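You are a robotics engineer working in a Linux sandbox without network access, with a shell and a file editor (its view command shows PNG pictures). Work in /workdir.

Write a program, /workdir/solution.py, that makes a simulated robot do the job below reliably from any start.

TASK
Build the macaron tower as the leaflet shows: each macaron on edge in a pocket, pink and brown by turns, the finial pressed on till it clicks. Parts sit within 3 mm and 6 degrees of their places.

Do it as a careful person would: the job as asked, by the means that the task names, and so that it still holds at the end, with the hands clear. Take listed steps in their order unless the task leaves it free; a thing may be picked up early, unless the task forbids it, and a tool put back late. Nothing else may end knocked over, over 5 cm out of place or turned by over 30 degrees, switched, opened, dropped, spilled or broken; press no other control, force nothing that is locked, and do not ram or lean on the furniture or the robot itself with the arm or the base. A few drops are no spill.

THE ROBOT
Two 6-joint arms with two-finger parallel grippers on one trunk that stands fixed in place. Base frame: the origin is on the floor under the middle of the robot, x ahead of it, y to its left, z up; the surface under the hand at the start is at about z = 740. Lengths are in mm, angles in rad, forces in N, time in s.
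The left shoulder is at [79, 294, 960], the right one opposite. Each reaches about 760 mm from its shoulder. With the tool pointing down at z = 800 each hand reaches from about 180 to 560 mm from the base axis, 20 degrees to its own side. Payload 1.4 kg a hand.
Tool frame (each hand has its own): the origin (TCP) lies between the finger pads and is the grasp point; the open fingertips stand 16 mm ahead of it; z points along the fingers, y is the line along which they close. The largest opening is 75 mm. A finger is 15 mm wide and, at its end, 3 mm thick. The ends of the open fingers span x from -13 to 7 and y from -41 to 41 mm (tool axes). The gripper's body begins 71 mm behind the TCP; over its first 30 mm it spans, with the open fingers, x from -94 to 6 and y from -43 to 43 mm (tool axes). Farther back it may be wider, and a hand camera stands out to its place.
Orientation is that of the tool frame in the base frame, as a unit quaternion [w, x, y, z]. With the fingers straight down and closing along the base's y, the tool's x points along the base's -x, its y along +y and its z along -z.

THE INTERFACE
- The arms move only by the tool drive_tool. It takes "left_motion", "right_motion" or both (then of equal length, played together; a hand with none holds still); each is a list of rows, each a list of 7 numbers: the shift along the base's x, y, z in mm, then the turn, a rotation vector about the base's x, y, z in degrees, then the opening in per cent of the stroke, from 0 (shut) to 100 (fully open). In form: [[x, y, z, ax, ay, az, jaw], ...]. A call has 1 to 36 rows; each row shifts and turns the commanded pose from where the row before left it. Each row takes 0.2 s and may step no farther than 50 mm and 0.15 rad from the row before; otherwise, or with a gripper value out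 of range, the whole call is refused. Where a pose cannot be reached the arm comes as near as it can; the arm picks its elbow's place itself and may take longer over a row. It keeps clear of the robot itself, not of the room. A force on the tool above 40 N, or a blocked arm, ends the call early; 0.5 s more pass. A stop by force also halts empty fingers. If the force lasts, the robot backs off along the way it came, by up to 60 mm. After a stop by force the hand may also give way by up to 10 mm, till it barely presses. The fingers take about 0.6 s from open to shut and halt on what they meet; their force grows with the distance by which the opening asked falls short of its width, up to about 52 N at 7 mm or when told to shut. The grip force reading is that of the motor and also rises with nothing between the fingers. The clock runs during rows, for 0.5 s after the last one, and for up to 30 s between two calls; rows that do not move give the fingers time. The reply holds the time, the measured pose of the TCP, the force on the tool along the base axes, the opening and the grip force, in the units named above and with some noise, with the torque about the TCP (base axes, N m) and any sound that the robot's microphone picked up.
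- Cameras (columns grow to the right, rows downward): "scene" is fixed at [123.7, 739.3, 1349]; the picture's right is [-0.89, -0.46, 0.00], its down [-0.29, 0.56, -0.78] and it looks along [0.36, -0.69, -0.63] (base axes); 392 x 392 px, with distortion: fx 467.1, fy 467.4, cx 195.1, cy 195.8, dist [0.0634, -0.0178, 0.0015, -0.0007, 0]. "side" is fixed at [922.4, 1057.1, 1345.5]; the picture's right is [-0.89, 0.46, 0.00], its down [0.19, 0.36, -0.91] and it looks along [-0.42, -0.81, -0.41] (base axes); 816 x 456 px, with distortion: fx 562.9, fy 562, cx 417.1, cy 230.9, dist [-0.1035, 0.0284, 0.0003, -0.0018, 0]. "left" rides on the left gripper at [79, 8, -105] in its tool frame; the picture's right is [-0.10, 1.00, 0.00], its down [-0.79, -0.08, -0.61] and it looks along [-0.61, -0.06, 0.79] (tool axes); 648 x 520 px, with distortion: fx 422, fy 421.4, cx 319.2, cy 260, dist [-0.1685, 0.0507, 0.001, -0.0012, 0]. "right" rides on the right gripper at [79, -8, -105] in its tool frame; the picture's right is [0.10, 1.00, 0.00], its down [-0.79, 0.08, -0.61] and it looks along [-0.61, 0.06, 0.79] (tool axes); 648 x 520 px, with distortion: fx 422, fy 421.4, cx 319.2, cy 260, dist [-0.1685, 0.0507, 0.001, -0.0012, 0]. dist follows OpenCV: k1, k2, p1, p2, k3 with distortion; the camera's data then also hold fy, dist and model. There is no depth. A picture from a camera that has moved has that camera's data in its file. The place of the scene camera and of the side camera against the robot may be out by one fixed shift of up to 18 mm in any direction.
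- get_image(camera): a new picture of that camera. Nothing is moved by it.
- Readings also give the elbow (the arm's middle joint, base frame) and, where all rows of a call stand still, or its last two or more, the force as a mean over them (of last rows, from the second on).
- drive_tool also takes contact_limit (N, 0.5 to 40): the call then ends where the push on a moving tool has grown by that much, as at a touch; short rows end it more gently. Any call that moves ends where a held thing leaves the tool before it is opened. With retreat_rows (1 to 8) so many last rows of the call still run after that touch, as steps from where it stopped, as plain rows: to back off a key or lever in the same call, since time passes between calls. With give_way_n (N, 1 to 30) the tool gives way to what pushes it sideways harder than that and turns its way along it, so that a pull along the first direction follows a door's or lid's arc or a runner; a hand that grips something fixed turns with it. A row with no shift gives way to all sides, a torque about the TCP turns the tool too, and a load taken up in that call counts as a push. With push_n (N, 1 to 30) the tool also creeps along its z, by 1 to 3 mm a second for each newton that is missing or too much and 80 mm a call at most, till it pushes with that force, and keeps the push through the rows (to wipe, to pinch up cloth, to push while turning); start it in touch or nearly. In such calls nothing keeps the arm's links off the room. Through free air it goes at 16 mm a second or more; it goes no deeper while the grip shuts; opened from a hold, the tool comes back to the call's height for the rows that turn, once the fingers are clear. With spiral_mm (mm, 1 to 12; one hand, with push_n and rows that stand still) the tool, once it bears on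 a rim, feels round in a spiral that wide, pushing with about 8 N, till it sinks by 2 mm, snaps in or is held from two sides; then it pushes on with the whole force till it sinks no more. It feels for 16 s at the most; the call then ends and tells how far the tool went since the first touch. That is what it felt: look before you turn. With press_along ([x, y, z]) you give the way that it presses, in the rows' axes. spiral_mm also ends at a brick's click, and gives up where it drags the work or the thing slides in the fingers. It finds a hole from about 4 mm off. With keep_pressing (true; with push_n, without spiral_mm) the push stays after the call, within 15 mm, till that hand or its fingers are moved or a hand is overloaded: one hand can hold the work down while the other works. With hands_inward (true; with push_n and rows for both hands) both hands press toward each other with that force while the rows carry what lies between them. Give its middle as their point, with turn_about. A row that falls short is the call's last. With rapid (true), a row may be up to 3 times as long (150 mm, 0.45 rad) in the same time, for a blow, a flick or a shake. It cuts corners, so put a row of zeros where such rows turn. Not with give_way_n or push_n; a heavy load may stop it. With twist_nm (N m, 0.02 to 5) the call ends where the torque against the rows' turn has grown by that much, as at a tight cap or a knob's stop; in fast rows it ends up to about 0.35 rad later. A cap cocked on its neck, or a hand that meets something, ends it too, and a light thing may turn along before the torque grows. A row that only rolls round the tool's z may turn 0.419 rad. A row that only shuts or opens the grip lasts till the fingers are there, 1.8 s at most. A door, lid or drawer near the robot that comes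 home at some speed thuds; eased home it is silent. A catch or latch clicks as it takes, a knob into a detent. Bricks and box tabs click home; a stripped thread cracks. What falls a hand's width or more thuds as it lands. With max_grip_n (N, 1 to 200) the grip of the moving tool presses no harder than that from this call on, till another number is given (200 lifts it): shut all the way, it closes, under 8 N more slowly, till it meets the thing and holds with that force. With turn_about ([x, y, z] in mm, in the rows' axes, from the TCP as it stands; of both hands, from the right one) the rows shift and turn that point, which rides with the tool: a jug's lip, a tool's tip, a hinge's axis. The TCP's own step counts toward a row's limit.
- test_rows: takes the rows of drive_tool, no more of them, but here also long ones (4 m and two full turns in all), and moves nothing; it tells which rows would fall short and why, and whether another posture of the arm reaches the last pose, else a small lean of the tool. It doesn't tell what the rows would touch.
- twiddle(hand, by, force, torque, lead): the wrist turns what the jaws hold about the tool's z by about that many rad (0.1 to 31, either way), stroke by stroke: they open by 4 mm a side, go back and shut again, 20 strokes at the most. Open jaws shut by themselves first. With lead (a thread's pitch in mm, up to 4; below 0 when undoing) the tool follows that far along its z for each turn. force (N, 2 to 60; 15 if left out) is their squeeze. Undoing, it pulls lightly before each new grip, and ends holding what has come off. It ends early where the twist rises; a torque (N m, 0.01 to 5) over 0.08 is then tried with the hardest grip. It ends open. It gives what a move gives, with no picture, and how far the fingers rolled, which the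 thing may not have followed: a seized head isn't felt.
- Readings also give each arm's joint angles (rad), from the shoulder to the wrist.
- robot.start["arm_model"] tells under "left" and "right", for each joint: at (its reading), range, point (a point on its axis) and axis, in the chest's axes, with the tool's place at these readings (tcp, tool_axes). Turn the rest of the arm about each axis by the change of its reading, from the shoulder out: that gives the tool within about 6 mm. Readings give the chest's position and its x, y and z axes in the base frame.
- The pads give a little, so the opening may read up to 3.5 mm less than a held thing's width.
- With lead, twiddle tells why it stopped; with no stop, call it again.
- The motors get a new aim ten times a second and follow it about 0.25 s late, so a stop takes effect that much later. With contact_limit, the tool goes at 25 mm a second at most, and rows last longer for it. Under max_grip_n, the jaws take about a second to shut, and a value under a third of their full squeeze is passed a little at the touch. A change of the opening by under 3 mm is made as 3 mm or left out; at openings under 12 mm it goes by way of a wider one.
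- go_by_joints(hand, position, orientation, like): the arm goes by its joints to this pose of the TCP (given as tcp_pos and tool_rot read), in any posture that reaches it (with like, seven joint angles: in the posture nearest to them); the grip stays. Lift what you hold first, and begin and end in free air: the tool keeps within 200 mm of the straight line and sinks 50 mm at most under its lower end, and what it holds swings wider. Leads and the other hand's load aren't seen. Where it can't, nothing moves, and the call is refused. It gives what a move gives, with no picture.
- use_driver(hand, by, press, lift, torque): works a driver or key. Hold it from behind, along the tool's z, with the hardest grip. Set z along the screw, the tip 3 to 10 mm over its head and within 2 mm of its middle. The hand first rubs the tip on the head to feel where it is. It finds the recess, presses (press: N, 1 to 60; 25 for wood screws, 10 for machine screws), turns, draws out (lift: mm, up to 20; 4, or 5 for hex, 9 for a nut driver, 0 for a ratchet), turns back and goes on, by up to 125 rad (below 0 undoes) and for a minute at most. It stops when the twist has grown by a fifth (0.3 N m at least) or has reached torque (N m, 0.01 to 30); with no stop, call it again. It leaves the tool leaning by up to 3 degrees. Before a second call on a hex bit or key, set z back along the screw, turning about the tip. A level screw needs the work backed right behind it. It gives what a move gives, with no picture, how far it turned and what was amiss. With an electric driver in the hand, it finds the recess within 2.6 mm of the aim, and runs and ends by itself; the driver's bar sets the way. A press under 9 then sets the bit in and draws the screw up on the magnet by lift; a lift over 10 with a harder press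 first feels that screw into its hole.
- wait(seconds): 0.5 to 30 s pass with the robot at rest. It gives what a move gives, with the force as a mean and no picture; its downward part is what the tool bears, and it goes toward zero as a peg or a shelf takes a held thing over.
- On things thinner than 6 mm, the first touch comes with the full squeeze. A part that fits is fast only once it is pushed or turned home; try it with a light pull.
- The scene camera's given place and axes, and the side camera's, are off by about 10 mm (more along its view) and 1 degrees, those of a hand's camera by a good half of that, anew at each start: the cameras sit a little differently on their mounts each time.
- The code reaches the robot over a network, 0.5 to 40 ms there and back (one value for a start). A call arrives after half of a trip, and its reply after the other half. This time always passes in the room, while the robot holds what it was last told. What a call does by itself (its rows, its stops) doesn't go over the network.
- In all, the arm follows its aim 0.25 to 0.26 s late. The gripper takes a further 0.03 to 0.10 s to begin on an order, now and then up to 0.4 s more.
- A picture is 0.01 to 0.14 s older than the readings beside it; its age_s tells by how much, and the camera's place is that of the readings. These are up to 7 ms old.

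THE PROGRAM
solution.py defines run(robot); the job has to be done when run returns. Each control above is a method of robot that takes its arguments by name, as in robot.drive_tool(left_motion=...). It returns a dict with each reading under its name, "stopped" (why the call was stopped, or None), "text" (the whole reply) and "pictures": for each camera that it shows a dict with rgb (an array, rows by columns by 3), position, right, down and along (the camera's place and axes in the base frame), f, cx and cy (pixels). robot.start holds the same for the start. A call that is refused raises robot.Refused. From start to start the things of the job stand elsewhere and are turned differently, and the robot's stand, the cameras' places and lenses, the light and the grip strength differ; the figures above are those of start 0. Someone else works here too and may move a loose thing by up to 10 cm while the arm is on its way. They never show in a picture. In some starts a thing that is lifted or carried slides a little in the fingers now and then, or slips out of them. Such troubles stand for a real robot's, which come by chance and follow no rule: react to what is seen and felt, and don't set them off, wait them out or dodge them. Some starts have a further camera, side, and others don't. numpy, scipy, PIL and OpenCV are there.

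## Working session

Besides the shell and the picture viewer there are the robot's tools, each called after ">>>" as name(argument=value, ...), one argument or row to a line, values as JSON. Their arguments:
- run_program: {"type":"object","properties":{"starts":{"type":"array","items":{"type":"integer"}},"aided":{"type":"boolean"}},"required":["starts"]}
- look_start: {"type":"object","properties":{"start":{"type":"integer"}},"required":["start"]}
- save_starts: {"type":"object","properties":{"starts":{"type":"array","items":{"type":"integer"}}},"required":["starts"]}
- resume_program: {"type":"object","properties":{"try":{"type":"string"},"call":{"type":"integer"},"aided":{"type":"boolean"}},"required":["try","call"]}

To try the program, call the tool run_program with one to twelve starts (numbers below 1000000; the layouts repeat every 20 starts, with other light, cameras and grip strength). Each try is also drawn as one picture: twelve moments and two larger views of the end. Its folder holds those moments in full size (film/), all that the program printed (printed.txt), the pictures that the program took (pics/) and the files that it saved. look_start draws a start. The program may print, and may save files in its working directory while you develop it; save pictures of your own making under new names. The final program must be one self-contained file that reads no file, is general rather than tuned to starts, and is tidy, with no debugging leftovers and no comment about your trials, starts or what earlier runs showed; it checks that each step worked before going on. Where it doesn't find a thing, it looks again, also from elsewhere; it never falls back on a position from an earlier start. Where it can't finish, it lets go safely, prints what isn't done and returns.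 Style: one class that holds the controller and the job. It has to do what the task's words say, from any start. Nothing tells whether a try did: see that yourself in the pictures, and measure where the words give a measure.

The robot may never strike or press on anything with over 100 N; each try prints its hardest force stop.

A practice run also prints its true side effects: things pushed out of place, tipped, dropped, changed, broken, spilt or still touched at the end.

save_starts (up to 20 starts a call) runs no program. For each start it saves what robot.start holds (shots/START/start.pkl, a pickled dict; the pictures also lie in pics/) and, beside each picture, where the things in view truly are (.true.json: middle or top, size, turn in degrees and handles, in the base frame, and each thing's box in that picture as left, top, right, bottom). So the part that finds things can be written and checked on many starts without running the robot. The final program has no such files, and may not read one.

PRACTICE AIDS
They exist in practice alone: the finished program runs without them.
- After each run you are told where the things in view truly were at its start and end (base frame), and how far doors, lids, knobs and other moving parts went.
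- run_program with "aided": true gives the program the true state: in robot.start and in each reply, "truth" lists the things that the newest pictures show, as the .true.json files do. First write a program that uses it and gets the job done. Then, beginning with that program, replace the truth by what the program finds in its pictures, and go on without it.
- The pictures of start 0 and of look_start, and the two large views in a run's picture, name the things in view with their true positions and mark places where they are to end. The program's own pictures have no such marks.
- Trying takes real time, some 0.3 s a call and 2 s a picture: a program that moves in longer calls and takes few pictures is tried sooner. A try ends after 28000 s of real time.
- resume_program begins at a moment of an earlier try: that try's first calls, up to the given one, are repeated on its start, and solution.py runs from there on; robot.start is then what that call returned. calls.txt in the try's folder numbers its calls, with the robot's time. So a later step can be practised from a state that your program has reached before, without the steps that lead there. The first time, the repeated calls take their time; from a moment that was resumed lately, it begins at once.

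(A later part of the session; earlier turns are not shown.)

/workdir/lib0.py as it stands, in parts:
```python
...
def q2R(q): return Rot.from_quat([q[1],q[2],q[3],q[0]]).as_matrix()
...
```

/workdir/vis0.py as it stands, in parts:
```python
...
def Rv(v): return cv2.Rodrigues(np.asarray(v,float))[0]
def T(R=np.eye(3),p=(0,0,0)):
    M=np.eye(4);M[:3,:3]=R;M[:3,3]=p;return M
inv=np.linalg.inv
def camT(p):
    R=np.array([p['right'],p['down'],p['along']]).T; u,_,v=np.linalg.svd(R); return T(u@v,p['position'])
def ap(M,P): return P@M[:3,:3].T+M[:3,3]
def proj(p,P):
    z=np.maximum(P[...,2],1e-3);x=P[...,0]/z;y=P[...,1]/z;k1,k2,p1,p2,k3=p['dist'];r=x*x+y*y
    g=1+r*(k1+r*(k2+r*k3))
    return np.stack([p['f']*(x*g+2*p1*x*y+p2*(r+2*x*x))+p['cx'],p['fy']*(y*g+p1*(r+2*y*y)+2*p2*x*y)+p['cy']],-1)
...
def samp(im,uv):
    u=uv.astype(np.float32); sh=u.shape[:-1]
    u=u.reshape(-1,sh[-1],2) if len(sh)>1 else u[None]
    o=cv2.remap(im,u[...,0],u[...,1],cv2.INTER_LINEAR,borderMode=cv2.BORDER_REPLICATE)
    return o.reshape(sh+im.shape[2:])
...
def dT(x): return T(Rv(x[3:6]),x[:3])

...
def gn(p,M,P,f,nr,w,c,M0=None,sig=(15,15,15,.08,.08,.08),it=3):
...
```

View /workdir/v/a.jpg

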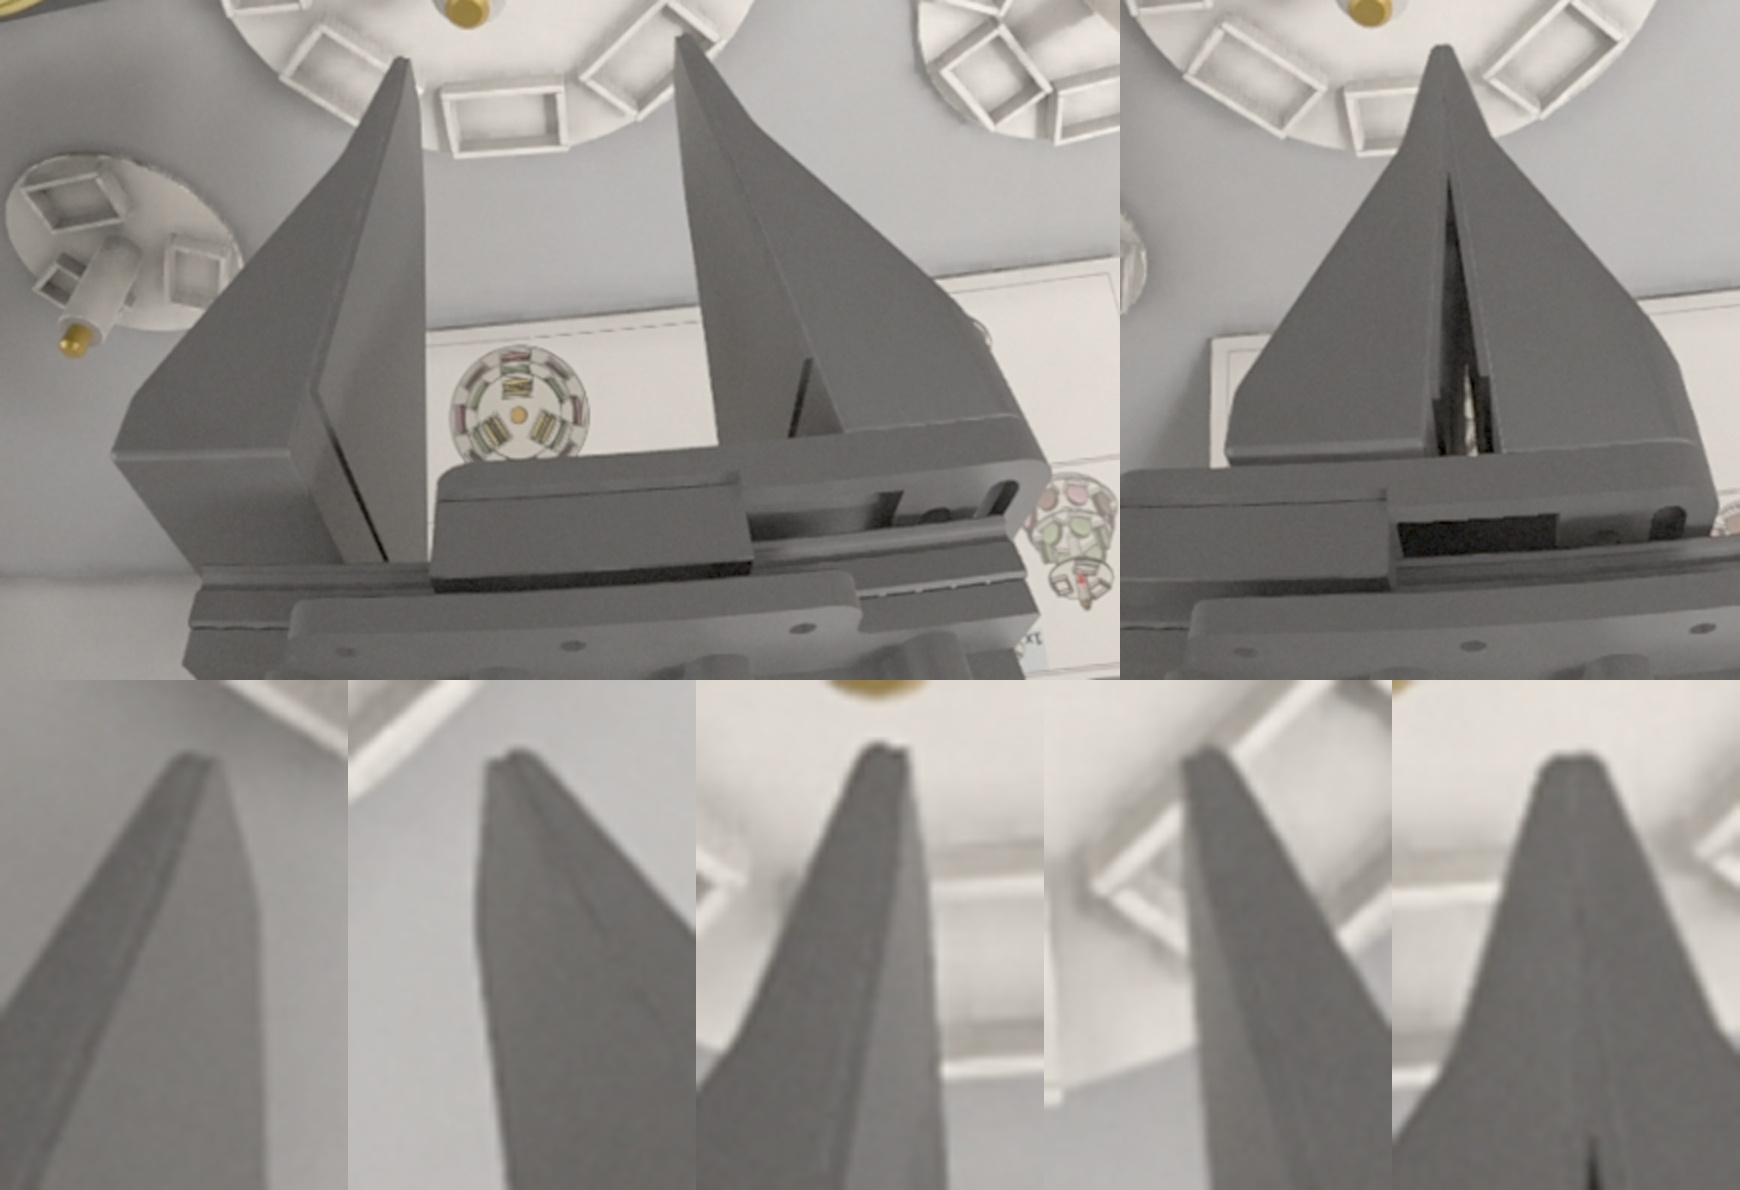

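```bash
cd /workdir; cat > fit3.py <<'E'
from vis0 import *
from lib0 import q2R
from scipy.optimize import least_squares
start,log,mv=pickle.load(open('runs/004_start14/log.pkl','rb'))
L={n:(r['pictures'][c],st) for n,c,r,st in log}
def X(p,st,h): return inv(camT(p))@T(q2R(st[h+'_tool_rot']),st[h+'_tcp_pos'])
M=X(*L['a11'],'left');p=L['a11'][0]
print([L[n][1]['left_width'] for n in('f0','f1','f2','a11')],inv(M))
z=lambda o,s,a:(np.array(a)+.5)/s-.5+o
obs={'A':[(-1,75,z((186,200),6,(218,78))),(1,75,z((418,182),6,(141,80))),(-1,45,z((60,180),2,(410,58))),(1,45,z((60,180),2,(677,37)))],
'B':[(-1,75,z((186,200),6,(259,215))),(1,75,z((418,182),6,(127,240)))],
'O':[(-1,75,z((186,200),6,(180,72))),(1,75,z((418,182),6,(180,70)))],
'K':[(-1,45,z((60,180),2,(343,155))),(1,45,z((60,180),2,(757,125))),(-1,0,z((170,180),2,(284,148))),(1,0,z((170,180),2,(370,137)))],
'E':[(-1,45,z((60,180),2,(135,392))),(-1,0,z((170,180),2,(118,398)))],
'E2':[(1,45,z((60,180),2,(955,305))),(1,0,z((170,180),2,(522,300)))],
'F':[(-1,45,z((60,180),2,(112,456))),(-1,0,z((170,180),2,(106,458)))],
'F2':[(1,45,z((60,180),2,(1020,415))),(1,0,z((170,180),2,(570,440)))],
'G':[(-1,45,z((60,180),2,(290,452))),(-1,0,z((170,180),2,(305,455)))],
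}
def r1(Mx,k,P,): return np.concatenate([proj(p,ap(Mx,np.array([P[0],s*(w/2+P[1]),P[2]])))-u for s,w,u in obs[k]])
s=least_squares(lambda x:r1(M@T(p=[0,x[1],0]),'A',[x[0],0,x[2]]),[0,0,16]);print('A',s.x,s.fun)
M2=M@T(p=[s.x[0]-3,s.x[1],s.x[2]-16])
for k in obs:
    s=least_squares(lambda x:r1(M2,k,x),[0,0,0]);print(k,s.x,s.fun)
E
python3 fit3.py
```

```text
[0.0, 22.0, 45.1, 75.0] [[  -0.1    -0.79   -0.61   80.1 ]
 [   1.     -0.08   -0.06    7.85]
 [  -0.     -0.61    0.79 -104.74]
 [   0.      0.      0.      1.  ]]
A [ 9.07  5.26 19.14] [ 0.12  0.39  0.52 -0.26  0.09  0.23 -0.7  -0.35]
A [ 2.11  0.4  17.56] [ 0.41  0.36  0.41 -0.25 -0.15  0.25 -0.26 -0.38]
B [-4.2  -1.59 11.56] [ 0.14  1.6  -0.12 -1.57]
O [ 5.47  1.01 12.68] [ 0.05  0.53 -0.04 -0.52]
K [  6.3    5.93 -15.43] [-0.88  1.36 -1.3   0.06 -0.7  -1.61 -0.19  0.45]
E [  5.85  22.44 -55.11] [ 0.08  3.3  -0.14 -3.16]
E2 [  8.19  19.42 -50.13] [-0.61 -6.14  0.51  6.04]
F [  5.69  22.49 -62.56] [ 0.01  1.56 -0.05 -1.49]
F2 [  5.66  21.29 -64.05] [ 0.01  0.04 -0.   -0.04]
G [  6.25   3.29 -63.21] [ 0.09  3.29 -0.18 -3.19]
```

```bash
cd /workdir; cat >> vis0.py <<'E'

def meas2(p,img,M,P,Tn,B,reach,cap=0.25,lo=0.02):
    uv=proj(p,ap(M,P));tg=proj(p,ap(M,P+0.2*Tn))-uv;tg/=np.linalg.norm(tg,axis=1)[:,None]+1e-9;nr=np.c_[-tg[:,1],tg[:,0]]
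    nr*=np.sign(((proj(p,ap(M,P+0.2*B))-uv)*nr).sum(1))[:,None]
    step=0.5;s=np.arange(-reach-3,reach+3+1e-6,step)
    I=samp(img,uv[:,None,None]+s[None,None,:,None]*nr[:,None,None]+np.array([-1.5,0,1.5])[None,:,None,None]*tg[:,None,None]).mean(1)
    Rs=gaussian_filter1d(I,0.7/step,axis=1,order=1)/step
    pk=(Rs>np.roll(Rs,1,1))&(Rs>=np.roll(Rs,-1,1))&(np.abs(s)<=reach)
    sc=np.where(pk,np.minimum(Rs,cap)*(1-0.6*(s/reach)**2),-1);j=sc.argmax(1).clip(1,len(s)-2);i=np.arange(len(P))
    a,b,c=Rs[i,j-1],Rs[i,j],Rs[i,j+1];off=np.where(sc[i,j]>0,s[j]+step*0.5*(a-c)/np.minimum(a-2*b+c,-1e-9),0)
    f=uv+off[:,None]*nr;H,W=img.shape
    ok=(sc[i,j]>lo)&(f[:,0]>4)&(f[:,0]<W-5)&(f[:,1]>4)&(f[:,1]<H-5)
    return f,nr,ok*np.minimum(b/cap*2,1).clip(0),off
def seg(a,b,n,B,lo=0.12,hi=0.88):
    a=np.array(a,float);b=np.array(b,float);t=np.linspace(lo,hi,n)[:,None]
    return a+t*(b-a),np.tile((b-a)/np.linalg.norm(b-a),(n,1)),np.tile(np.array(B,float),(n,1))
def finger_edges(w,g):
    xa,xb,xc,t0,tk,zk,te=g;o=[]
    for s in(-1,1):
        y=lambda t:s*(w/2+t)
        o+=[seg((xa,y(t0),16),(xa,y(tk),zk),10,(0,s,0),0.08),seg((xa,y(tk),zk),(xa,y(te),-45),8,(0,s,0)),seg((xa,y(0),16),(xa,y(t0),16),3,(0,0,1),0.35,0.65)]
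        if w>40:o+=[seg((xa,y(0),16),(xb,y(0),16),4,(0,0,1),0.2,0.8),seg((xb,y(0),16),(xc,y(0),-20),10,(-1,0,0))]
    return [np.concatenate(x) for x in zip(*o)]
E
cat > fit4.py <<'E'
from vis0 import *
from lib0 import q2R
from scipy.optimize import least_squares
from scipy.sparse import lil_matrix
def X(p,st,h): return inv(camT(p))@T(q2R(st[h+'_tool_rot']),st[h+'_tcp_pos'])
V=[]
for s in range(20):
    st=pickle.load(open(f'shots/{s}/start.pkl','rb'))
    for h in('left','right'): V.append(([(st['pictures'][h],75)],X(st['pictures'][h],st,h),f'{s}{h[0]}'))
start,log,mv=pickle.load(open('runs/004_start14/log.pkl','rb'))
L={n:(r['pictures'][c],st) for n,c,r,st in log}
V.append(([(L[n][0],L[n][1]['left_width']) for n in('a11','f0','f1','f2')],X(*L['a11'],'left'),'multi'))
g=np.array([6,-5,-30,1.5,5.9,-15,18])
def lin(p): return cv2.GaussianBlur(p['rgb'].astype(np.float32).mean(2),(0,0),0.6)/100
Ms=[]
for ps,M0,n in V:
    p,w=ps[0];P,Tn,B=finger_edges(w,g);I=cv2.GaussianBlur(np.log(lin(p)+.1),(0,0),2)
    uv=proj(p,ap(M0,P));f,nr,_,_=meas2(p,I,M0,P,Tn,B,2)
    D=np.mgrid[-16:16.1:1,-16:16.1:1,-24:24.1:2].reshape(3,-1).T
    U=proj(p,ap(M0,P)[None]+D[:,None]);sc=np.clip(samp(I,U+2.5*nr)-samp(I,U-2.5*nr),-.3,.3).sum(1)
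    M=T(p=D[sc.argmax()])@M0
    for reach,c in((6,3),(4,2),(3,1.5)):
        f,nr,w_,_=meas2(p,lin(p),M,P,Tn,B,reach,0.1);M,r,ww=gn(p,M,P,f,nr,w_,c,M0,(8,8,8,.01,.01,.01))
    Ms.append(M)
for rnd in range(4):
    D=[[meas2(p,lin(p),M,*finger_edges(w,g),3,0.1) for p,w in v[0]] for v,M in zip(V,Ms)]
    def res(x,parts=False):
        o=[]
        for k,(v,M,d) in enumerate(zip(V,Ms,D)):
            Mk=M@dT(x[7+6*k:13+6*k]);E=inv(Mk)@v[1];cam=inv(Mk)[:3,3]-inv(v[1])[:3,3]
            o.append(np.concatenate([np.sqrt(ww)*((proj(p,ap(Mk,FE(w,tuple(x[:7]))))-f)*nr).sum(1) for (p,w),(f,nr,ww,_) in zip(v[0],d)]+[cam/5*.5,cv2.Rodrigues(E[:3,:3])[0].ravel()/.01*.5]))
        return o if parts else np.concatenate(o)
    import functools
    FE=functools.lru_cache(50)(lambda w,g:finger_edges(w,g)[0])
    x0=np.r_[g,np.zeros(6*len(V))];ps=res(x0,True);S=lil_matrix((sum(map(len,ps)),len(x0)));i=0
    for k,q in enumerate(ps): S[i:i+len(q),:7]=1;S[i:i+len(q),7+6*k:13+6*k]=1;i+=len(q)
    s=least_squares(res,x0,jac_sparsity=S,loss='cauchy',f_scale=0.7,max_nfev=25,x_scale='jac');g=s.x[:7];print(g,s.cost)
    Ms=[M@dT(s.x[7+6*k:13+6*k]) for k,M in enumerate(Ms)]
for v,M,r in zip(V,Ms,res(s.x,True)):
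    if v[2] in('0l','0r','1l','1r','2l','2r','14l','14r','multi'): print(v[2],inv(v[1])[:3,3],inv(M)[:3,3]-inv(v[1])[:3,3],np.degrees(cv2.Rodrigues((inv(M)@v[1])[:3,:3])[0].ravel()),np.median(np.abs(r)).round(2),(np.abs(r)>1).sum())
e=np.array([np.r_[inv(M)[:3,3]-inv(v[1])[:3,3],np.degrees(cv2.Rodrigues((inv(M)@v[1])[:3,:3])[0].ravel())] for v,M in zip(V,Ms)]);print(e.mean(0),e.std(0),np.abs(e).max(0))
pickle.dump({v[2]:M for v,M in zip(V,Ms)},open('v/handeye.pkl','wb'))
E
python3 fit4.py
```

```text
[  6.01  -3.46 -31.43   1.1    6.33 -15.95  18.09] 217.31911806566302
[  6.03  -3.3  -31.67   1.02   6.54 -16.5   18.15] 216.53012044197976
[  6.03  -3.42 -31.68   0.99   6.64 -16.74  18.19] 221.35673191322175
[  6.03  -3.49 -31.71   0.98   6.7  -16.84  18.21] 218.86286537114665
0l [  79.85    8.22 -103.99] [-5.72 -0.88 -3.33] [-0.36  0.66  0.1 ] 0.16 5
0r [  78.87   -7.41 -105.58] [0.08 0.14 2.02] [ 0.23  0.33 -0.29] 0.13 3
1l [  78.75    7.81 -104.53] [-8.59  2.78 -2.6 ] [-0.11  0.73 -0.09] 0.08 3
1r [  79.02   -8.48 -105.55] [ 1.31  1.59 -2.46] [-0.36 -0.2   0.19] 0.1 2
2l [  78.98    8.27 -104.15] [-4.81 -2.82 -5.03] [ 0.44 -0.28  0.27] 0.09 3
2r [  78.43   -8.18 -105.3 ] [-3.03  3.78  6.22] [-0.06 -0.03 -0.19] 0.11 9
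14l [  79.88    7.74 -104.78] [-4.34 -3.5  -8.21] [0.09 0.34 0.49] 0.19 8
14r [  79.26   -6.95 -105.5 ] [ -1.62   0.42 -13.24] [-0.32  0.12  0.17] 0.08 3
multi [  80.1     7.85 -104.74] [-4.05 -4.92 -8.34] [ 0.03 -0.12  0.06] 0.42 61
[-2.68 -0.81 -3.38 -0.06  0.23  0.03] [4.51 3.16 5.86 0.34 0.31 0.25] [14.39  7.84 13.27  0.84  0.85  0.67]
```

```bash
cd /workdir; cat > fit5.py <<'E'
from vis0 import *
from lib0 import q2R
from scipy.optimize import least_squares
start,log,mv=pickle.load(open('runs/004_start14/log.pkl','rb'))
L={n:(r['pictures'][c],st) for n,c,r,st in log}
M=pickle.load(open('v/handeye.pkl','rb'))['14l'];g=[6.03,-3.49,-31.7,0.98,6.7,-16.84,18.2]
def lin(p): return cv2.GaussianBlur(p['rgb'].astype(np.float32).mean(2),(0,0),0.6)/100
for n in('a00','a03','a08','a11','f2','f1','f0','g0','g1','g2','g4'):
    p,st=L[n];w=st['left_width'];P,Tn,B=finger_edges(w,g);x=np.zeros(4)
    def Q(x): return P+np.where(P[:,1:2]<0,[0,x[0],x[1]],[0,x[2],x[3]])
    for reach in(6,4,3):
        f,nr,ww,_=meas2(p,lin(p),M,Q(x),Tn,B,reach,0.1)
        s=least_squares(lambda x:np.sqrt(ww)*((proj(p,ap(M,Q(x)))-f)*nr).sum(1),x,loss='cauchy',f_scale=.7);x=s.x
    print(n,w,x,np.median(np.abs(s.fun)).round(2))
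E
python3 fit5.py
```

```text
a00 75.0 [ 0.03  0.2  -0.01  0.06] 0.14
a03 75.0 [ 0.04  0.24 -0.05  0.11] 0.16
a08 75.0 [ 0.03  0.2  -0.02  0.08] 0.11
a11 75.0 [ 0.03  0.18 -0.03  0.17] 0.17
f2 45.1 [ 0.02 -0.19  0.25  0.74] 0.3
f1 22.0 [-0.16 -0.37  0.93 -0.02] 0.07
f0 0.0 [ 0.78 -0.57  0.01  0.4 ] 0.09
g0 60.1 [ 0.02 -0.04  0.11  0.5 ] 0.18
g1 20.7 [0.04 0.24 0.87 0.15] 0.14
g2 20.2 [-0.09 -0.07  0.92  0.17] 0.05
g4 60.3 [0.01 0.09 0.12 0.46] 0.19
```

```bash
cd /workdir
cat > lay.py <<'E'
from vis0 import *
import json
for s in range(20):
    th=json.load(open(f'shots/{s}/pics/000_scene.true.json'))['things']
    if len(th)<16: th=max((json.load(open(f'shots/{s}/pics/000_{c}.true.json'))['things'] for c in('scene','side','left','right')),key=len)
    g=lambda n:np.array([t['centre'][:2] for t in th if n in t['name']])
    yaw=lambda n:[t['yaw'] for t in th if n in t['name']][0]
    c=g('large')[0];m=g('medium')[0]
    lc=np.r_[g('pink'),g('brown')].mean(0);ly=np.radians(yaw('pink')+90);ry=np.radians(yaw('green')+90)
    rc=g('green').mean(0)+28*np.array([np.cos(ry),np.sin(ry)])
    def box(P,c,a,h):
        d=np.abs((P-c)@Rv([0,0,a])[:2,:2])-h;return np.linalg.norm(np.maximum(d,0),axis=-1)
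    cor=lambda c,a,h:c+np.array([[-1,-1],[-1,1],[1,1],[1,-1]])*h@Rv([0,0,a])[:2,:2].T
    hl=np.array([58,134]);hr=np.array([86,101])
    hull=cv2.convexHull(np.r_[cor(lc,ly,hl),cor(rc,ry,hr),[c+[98,0],m+[77,0]]].astype(np.float32))
    P=np.mgrid[200:640:5,-250:300:5].reshape(2,-1).T.astype(float)
    ok=(box(P,lc,ly,hl)>108)&(box(P,rc,ry,hr)>108)&(np.linalg.norm(P-m,axis=1)>190)&np.array([cv2.pointPolygonTest(hull,tuple(p),True)>75 for p in P])
    P=P[ok];dl=np.linalg.norm(P-[60,300],axis=1);dr=np.linalg.norm(P-[60,-300],axis=1)
    print(s,c,'L',P[dl.argmin()],round(dl.min()),'R',P[dr.argmin()],round(dr.min()),'(L %d)'%dl[dr.argmin()],'trays',lc-c,rc-c,round(np.degrees(ly)),round(np.degrees(ry)),'med',round(np.linalg.norm(m-[60,300])),'far mac',round(np.linalg.norm(g('brown')-[60,300],axis=1).max()))
E
python3 lay.py
```

```text
0 [477.  40.] L [355.  75.] 371 R [350.  15.] 428 (L 406) trays [-114.62  281.62] [-119.   -237.99] -12 -1 med 543 far mac 368
1 [ 448. -108.] L [405. -55.] 495 R [ 400. -165.] 366 (L 576) trays [-53.5 297.5] [ -34.15 -268.74] -1 6 med 532 far mac 419
2 [547.  40.] L [415.  90.] 412 R [420.   0.] 469 (L 468) trays [-156.   295.5] [-100.99 -249.24] 0 6 med 554 far mac 384
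3 [452. 101.] L [400. 140.] 376 R [400.  70.] 502 (L 410) trays [-75.25 282.5 ] [ -35.34 -240.51] -1 1 med 485 far mac 391
4 [574. -47.] L [395. -45.] 481 R [ 400. -115.] 387 (L 536) trays [-197.25  246.5 ] [-148.02 -281.98] -3 -2 med 559 far mac 395
5 [399. -82.] L [300. -55.] 429 R [ 310. -175.] 280 (L 536) trays [-124.   272.5] [ -56.68 -305.98] -1 -2 med 412 far mac 320
6 [566. -49.] L [405. -20.] 471 R [ 405. -105.] 396 (L 532) trays [-184.75  272.5 ] [-130.68 -265.16] 1 11 med 512 far mac 392
7 [451.   8.] L [340.  25.] 392 R [340.  -5.] 407 (L 414) trays [-110.62  265.5 ] [-100.37 -223.87] 8 3 med 473 far mac 343
8 [475. 110.] L [345. 120.] 337 R [350.  70.] 470 (L 370) trays [-153.5  253.5] [ -91.67 -251.  ] -2 0 med 494 far mac 334
9 [428.  13.] L [405.  40.] 432 R [400. -35.] 431 (L 477) trays [-22. 273.] [ -15.82 -260.24] 2 6 med 545 far mac 393
10 [ 474. -101.] L [355. -55.] 462 R [ 350. -155.] 324 (L 539) trays [-123.  290.] [-108.93 -273.86] 2 -10 med 500 far mac 385
11 [352.   9.] L [250.  30.] 330 R [250. -35.] 326 (L 385) trays [-111.38  269.62] [ -77.11 -254.1 ] -5 8 med 389 far mac 234
12 [394.  86.] L [250. 135.] 252 R [250.  55.] 403 (L 310) trays [-163.38  294.38] [-121.02 -242.98] 5 -2 med 382 far mac 262
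13 [ 462. -101.] L [340. -80.] 472 R [ 340. -145.] 320 (L 525) trays [-124.38  267.88] [-112.04 -255.97] 5 -3 med 484 far mac 389
14 [362.  -7.] L [265.  45.] 327 R [265. -30.] 339 (L 388) trays [-111.12  298.25] [ -80.35 -233.64] 6 -2 med 385 far mac 252
15 [454.  60.] L [350.  65.] 373 R [350.  15.] 428 (L 406) trays [-105.88  250.  ] [ -98.   -257.01] 2 1 med 494 far mac 332
16 [486. 163.] L [310. 130.] 302 R [310. 130.] 497 (L 302) trays [-196.    210.88] [-151.11 -242.89] 8 5 med 476 far mac 301
17 [493.  31.] L [310.  10.] 383 R [310.   0.] 391 (L 390) trays [-184.5  225.5] [-174.   -240.01] 3 1 med 450 far mac 314
18 [313.  45.] L [270.  70.] 311 R [265. -45.] 327 (L 401) trays [-56. 270.] [ -24.09 -299.14] -2 10 med 370 far mac 255
19 [478. -43.] L [395.   0.] 450 R [ 395. -100.] 390 (L 521) trays [-90.62 287.75] [ -61.49 -266.41] -5 6 med 540 far mac 380
```

```bash
cd /workdir; mkdir -p src; cat > src/00_head.py <<'E'
"""Builds the macaron tower of the leaflet with two soft arms and their hand cameras.

Lengths are in mm, angles in rad and poses are 4 x 4 matrices. The joint readings only
bring a hand near its work: every grasp and every placing is steered by what the hand's
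own camera sees of the parts, whose shapes are known.
"""
import itertools
from types import SimpleNamespace

import cv2
import numpy as np
from numpy.linalg import inv, norm
from scipy.ndimage import gaussian_filter1d
from scipy.optimize import least_squares

HANDS = ("left", "right")
X, Y, Z = np.eye(3)
DEG = np.pi / 180


def frame(turn=(0, 0, 0), place=(0, 0, 0)):
    """A pose from a rotation vector (or matrix) and a position."""
    pose = np.eye(4)
    turn = np.asarray(turn, float)
    pose[:3, :3] = turn if turn.ndim == 2 else cv2.Rodrigues(turn)[0]
    pose[:3, 3] = place
    return pose


def shift(*place):
    return frame(place=np.ravel(place))


def nudge(six):
    return frame(six[3:6], six[:3])


def rotvec(pose):
    return cv2.Rodrigues(np.ascontiguousarray(pose[:3, :3]))[0].ravel()


def gap(a, b):
    """Shift and turn, in the outer frame, that lead from pose a to pose b."""
    return np.r_[b[:3, 3] - a[:3, 3], rotvec(b[:3, :3] @ a[:3, :3].T)]


def apply(pose, points):
    return np.asarray(points, float) @ pose[:3, :3].T + pose[:3, 3]


def unit(v):
    return v / (norm(v, axis=-1, keepdims=True) + 1e-12)


def heading(v):
    return np.arctan2(v[1], v[0])


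def wrap(angle, period=2 * np.pi):
    return (angle + period / 2) % period - period / 2


def pointing(place, yaw=0.0, lean=0.0):
    """Tool pose, fingers down, with its camera behind it as seen along yaw; lean tips the fingers that way."""
    return shift(place) @ frame(yaw * Z) @ frame((np.pi - lean) * Y)


class Trouble(Exception):
    """A step did not work out."""

E
cat > src/10_const.py <<'E'

class TowerBuilder:
    STROKE = 75.0
    PLAY = np.array([1.5, 6.5, 4.5, 8.5, 6.0, 9.0]) * 1e-3  # half of each joint's friction band, to begin with
    LEVER = np.array([450.0, 400, 350, 250, 170, 80])  # tool travel per rad of each joint, roughly

E
cat > src/20_arm.py <<'E'
    # ---------------------------------------------------------------- arm model

    def make_arm(self, hand):
        """The arm's chain, laid out at the posture where its forearm and tool point straight ahead."""
        start = self.robot.start
        model, used = start["arm_model"][hand], [0, 1, 3, 4, 5, 6]
        chest = np.array(start["chest position"])
        at, axes = np.array(model["at"])[used], unit(np.array(model["axis"])[used])
        points = np.array(model["point"])[used] + chest
        zero = np.array([0, 0, np.pi / 2, 0, np.pi / 2, 0])
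        moved, pivots, signs = np.eye(4), [], []
        for point, axis, angle, along in zip(points, axes, zero - at, (Z, Y, Y, Y, Z, X)):
            pivots.append(apply(moved, point))
            signs.append(np.sign(moved[:3, :3] @ axis @ along))
            moved = moved @ shift(point) @ frame(axis * angle) @ shift(-point)
        pivots.append(apply(moved, np.array(model["tcp"]) + chest))
        pivots[4] = pivots[5] = np.array([pivots[4][0], pivots[4][1], pivots[5][2]])
        links = np.diff(pivots, axis=0) * [1, 0, 1]
        arm = SimpleNamespace(name=hand, side=1 if hand == "left" else -1, base=pivots[0], links=links, zero=zero,
                              signs=np.array(signs), limits=np.array(model["range"])[used], jaw=self.STROKE,
                              errors=np.zeros(12), eye=None, held=None, sightings=[])
        arm.q = self.joints_in(arm, start)
        self.reset_command(arm)
        return arm

    def chain(self, arm, q):
        """Tool pose, joint axes and joint places at the joint angles q."""
        turn, place, axes, places = np.eye(3), arm.base, [], []
        for axis, sign, angle, link in zip((Z, Y, Y, Y, Z, X), arm.signs, q - arm.zero, arm.links):
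            axes.append(turn @ axis * sign)
            places.append(place)
            turn = turn @ cv2.Rodrigues(axis * sign * angle)[0]
            place = place + turn @ link
        return frame(turn @ np.array([[0, 0, 1], [0, 1, 0], [-1, 0, 0]]), place), np.array(axes), np.array(places)

    def jacobian(self, arm, q):
        tool, axes, places = self.chain(arm, q)
        return np.vstack([np.cross(axes, tool[:3, 3] - places).T, axes.T])

    def solve(self, arm, tool):
        """Joint angles of the ideal arm for a tool pose; the elbow gets NaN beyond its reach."""
        turn = tool[:3, :3] @ np.array([[0, 0, -1], [0, 1, 0], [1, 0, 0]])
        wrist = tool[:3, 3] - turn @ arm.links[5] - arm.base
        yaw = heading(wrist)
        c, s = np.cos(yaw), np.sin(yaw)
        rest = np.array([[c, s, 0], [-s, c, 0], [0, 0, 1]]) @ turn
        pitch = np.arctan2(-rest[2, 0], rest[0, 0])
        offset, upper, fore, last = arm.links[:4, 0] - 1j * arm.links[:4, 2]
        span = np.hypot(*wrist[:2]) - 1j * wrist[2] - offset - last * np.exp(1j * pitch)
        bend = (abs(span) ** 2 - abs(upper) ** 2 - abs(fore) ** 2) / (2 * abs(upper) * abs(fore))
        elbow = np.arccos(bend) - np.angle(fore / upper) if abs(bend) < 1 else np.nan
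        shoulder = np.angle(span) - np.angle(upper + fore * np.exp(1j * elbow))
        angles = [yaw, wrap(shoulder), elbow, wrap(pitch - shoulder - elbow), np.arcsin(np.clip(rest[1, 0], -1, 1)),
                  np.arctan2(-rest[1, 2], rest[1, 1])]
        return arm.zero + arm.signs * angles

    def slack(self, arm, q):
        """How far the joints are from their limits, and the elbow from being straight."""
        if np.isnan(q).any():
            return -1.0
        return min((q - arm.limits[:, 0]).min(), (arm.limits[:, 1] - q).min(), (q[2] - 0.45) / 2)

    def joints_in(self, arm, reply):
        """The joint readings, sharpened by the more finely read tool pose."""
        q = np.array(reply[arm.name + "_joint angles"])[[0, 1, 3, 4, 5, 6]]
        w, *v = reply[arm.name + "_tool_rot"]
        tool = frame(2 * np.arctan2(norm(v), w) * unit(np.array(v)), reply[arm.name + "_tcp_pos"])
        weights = 1 / np.repeat([0.1, 8e-4], 3)
        rows = np.vstack([self.jacobian(arm, q) * weights[:, None], np.eye(6) / 8e-4])
        wanted = np.r_[gap(self.chain(arm, q)[0], tool) * weights, np.zeros(6)]
        return q + np.linalg.lstsq(rows, wanted, rcond=None)[0]

E
cat > src/30_move.py <<'E'
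    # ---------------------------------------------------------------- motion

    def reset_command(self, arm):
        arm.command = arm.q.copy()
        arm.lead = np.array([-self.PLAY, self.PLAY])  # command minus reading while a joint runs down, and up

    def note(self, reply):
        self.reply = reply
        for arm in self.arms.values():
            arm.q = self.joints_in(arm, reply)
            arm.width = reply[arm.name + "_width"]
        return reply

    def drive(self, arm, commands, jaw=None, rest=0, **options):
        """Sends joint commands, one a row, as tool motion; rest adds rows that stand still."""
        arm.jaw = arm.jaw if jaw is None else float(np.clip(jaw, 0, self.STROKE))
        rows, pose = [], self.chain(arm, arm.command)[0]
        for q in commands:
            target = self.chain(arm, q)[0]
            step = gap(pose, target)
            parts = int(max(norm(step[:3]) / 48, norm(step[3:]) / 0.145)) + 1
            rows += [[*step[:3] / parts, *step[3:] / parts / DEG]] * parts
            pose, arm.command = target, q
        rows += [[0] * 6] * rest
        rows = [[float(v) for v in row] + [100 * arm.jaw / self.STROKE] for row in rows]
        for first in range(0, len(rows), 36):
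            reply = self.note(self.robot.drive_tool(**{arm.name + "_motion": rows[first:first + 36]}, **options))
            if reply["stopped"]:
                self.reset_command(arm)
                raise Trouble(f"the {arm.name} arm was stopped: {reply['stopped']}")

    def follow(self, arm, path, rest=1, learn=True, **options):
        """Runs through joint readings, leading each joint by its friction in the way that it goes."""
        before, commands = arm.q, []
        last, way = before, np.zeros(6)
        for q in path:
            moves = np.abs(q - last) * self.LEVER > 0.12
            way = np.where(moves, np.sign(q - last), way)
            last = np.where(moves, q, last)
            lead = np.where(way > 0, arm.lead[1], np.where(way < 0, arm.lead[0], arm.lead.mean(0)))
            if not commands:
                commands.append(before + lead)
            commands.append(last + lead)
        self.drive(arm, commands[len(path) == 1:], rest=rest, **options)
        if not learn:
            return
        for j in np.flatnonzero(way):
            edge, lead = int(way[j] > 0), arm.command[j] - arm.q[j]
            ran = (arm.q[j] - before[j]) * way[j] * self.LEVER[j] > 0.25 or len(path) > 1
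            if ran or (lead - arm.lead[edge, j]) * way[j] > 0:
                change = np.clip(lead - arm.lead[edge, j], -0.01, 0.01)
                arm.lead[edge, j] += change * (0.7 if ran else 0.8)

    def settle(self, arm, q, within, tries=4):
        """Corrects the joints till the tool rests at q within so many mm."""
        for _ in range(tries):
            miss = self.jacobian(arm, q) @ (q - arm.q)
            if norm(miss[:3]) < within and norm(miss[3:]) < 0.01 * max(within, 1):
                break
            self.follow(arm, [q], rest=0)

E
cat > dev.py <<'E'

# ---- development only
import pickle, time, sys
class Rec:
    def __init__(s,robot):
        s.r=robot; s.Refused=robot.Refused; s.start=robot.start; s.log=[]
    def __getattr__(s,n):
        f=getattr(s.r,n)
        def call(**k):
            r=f(**k)
            c={a:b for a,b in r.items() if a not in('pictures',)}
            c['pictures']={cn:{**{a:b for a,b in p.items() if a!='rgb'},'png':cv2.imencode('.png',p['rgb'],[cv2.IMWRITE_PNG_COMPRESSION,1])[1]} for cn,p in r.get('pictures',{}).items()}
            s.log.append((n,k,c))
            odd=[l for l in r['text'].split('\n') if not l.startswith(('left_','right_','clock','chest','left joints','right joints','taken'))]
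            if odd: print('   [%d]'%len(s.log),odd)
            return r
        return call
    def save(s): pickle.dump((s.start,s.log),open('rec.pkl','wb'))
np.set_printoptions(precision=2,suppress=True,linewidth=200)
E
cat > e3.py <<'E'
    def __init__(self,robot):
        self.robot=robot; self.arms={h:self.make_arm(h) for h in HANDS}
    def jmove(self,arm,q):
        n=int(np.ceil((np.abs(q-arm.q)*self.LEVER).max()/35))+2
        t=np.linspace(0,1,n+1)[1:]; t=t*t*(3-2*t)
        self.follow(arm,[arm.q+(q-arm.q)*u for u in t],rest=2)
E
cat > e3b.py <<'E'
def run(robot):
    R=Rec(robot); b=TowerBuilder(R); rng=np.random.default_rng(1)
    c=np.array(robot.start['truth'][0]['centre']);c[2]=0
    try:
      for h,o in (('left','right'),('right','left')):
        arm=b.arms[h]; ot=b.arms[o]
        b.jmove(ot,b.solve(ot,pointing([300,ot.side*400,950],0)))
        az=heading(c-arm.base); qs=[]
        while len(qs)<16:
            yaw=az+rng.uniform(-1.7,1.7); lean=rng.uniform(-.6,.3)
            P=pointing(c+[0,0,rng.uniform(870,900)],yaw,lean)@shift(rng.uniform(-10,40),rng.uniform(-20,20),0)@frame([rng.uniform(-.3,.3),0,0])
            q=b.solve(arm,P)
            if b.slack(arm,q)>0.1 and P[2,3]>865 and apply(P,[-94,0,-71])[2]>870: qs.append(q)
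        qs.sort(key=lambda q:q[5])
        for q in qs:
            b.jmove(arm,q); e0=b.jacobian(arm,q)@(q-arm.q); n=len(R.log); b.settle(arm,q,0.4); e=b.jacobian(arm,q)@(q-arm.q)
            print(h,e0[:3],e[:3],len(R.log)-n,arm.lead.ravel()*1000)
            R.get_image(camera=h)
        q=qs[8]
        for j in range(6):
            for s in(1,-1):
                d=np.eye(6)[j]*s*0.04
                b.jmove(arm,q+d); b.jmove(arm,q); R.get_image(camera=h)
    finally: R.save()
E
cat src/00_head.py src/10_const.py src/20_arm.py src/30_move.py e3.py dev.py e3b.py > solution.py
python3 - <<'E'
import pickle,numpy as np
from solution import *
class R: start=pickle.load(open('shots/3/start.pkl','rb'))
b=TowerBuilder(R)
for h,a in b.arms.items():
    print(a.links,a.signs,a.base,a.q-np.array(R.start[h+'_joint angles'])[[0,1,3,4,5,6]],b.chain(a,a.q)[0][:3,3]-R.start[h+'_tcp_pos'])
    q=np.array([.3,.5,1.2,.4,1.1,-.8]);print(b.solve(a,b.chain(a,q)[0])-q)
E
```

```text
[[ 19.96   0.    40.9 ]
 [  0.07  -0.   264.01]
 [245.02  -0.    59.97]
 [ 73.96   0.     0.  ]
 [  0.     0.     0.  ]
 [166.29   0.   -44.04]] [-1.  1.  1.  1.  1. -1.] [ 59.9 300.  919.2] [ 0.  0. -0. -0. -0.  0.] [-0.01  0.04  0.01]
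[-0.  0. -0.  0.  0. -0.]
[[ 19.94   0.    40.9 ]
 [  0.05   0.   264.  ]
 [244.96  -0.    60.07]
 [ 74.06  -0.     0.01]
 [  0.     0.     0.  ]
 [166.31   0.   -44.02]] [ 1.  1.  1.  1. -1.  1.] [  59.9 -300.   919.2] [ 0. -0.  0.  0. -0. -0.] [0.07 0.05 0.03]
[ 0.  0. -0.  0.  0.  0.]
```

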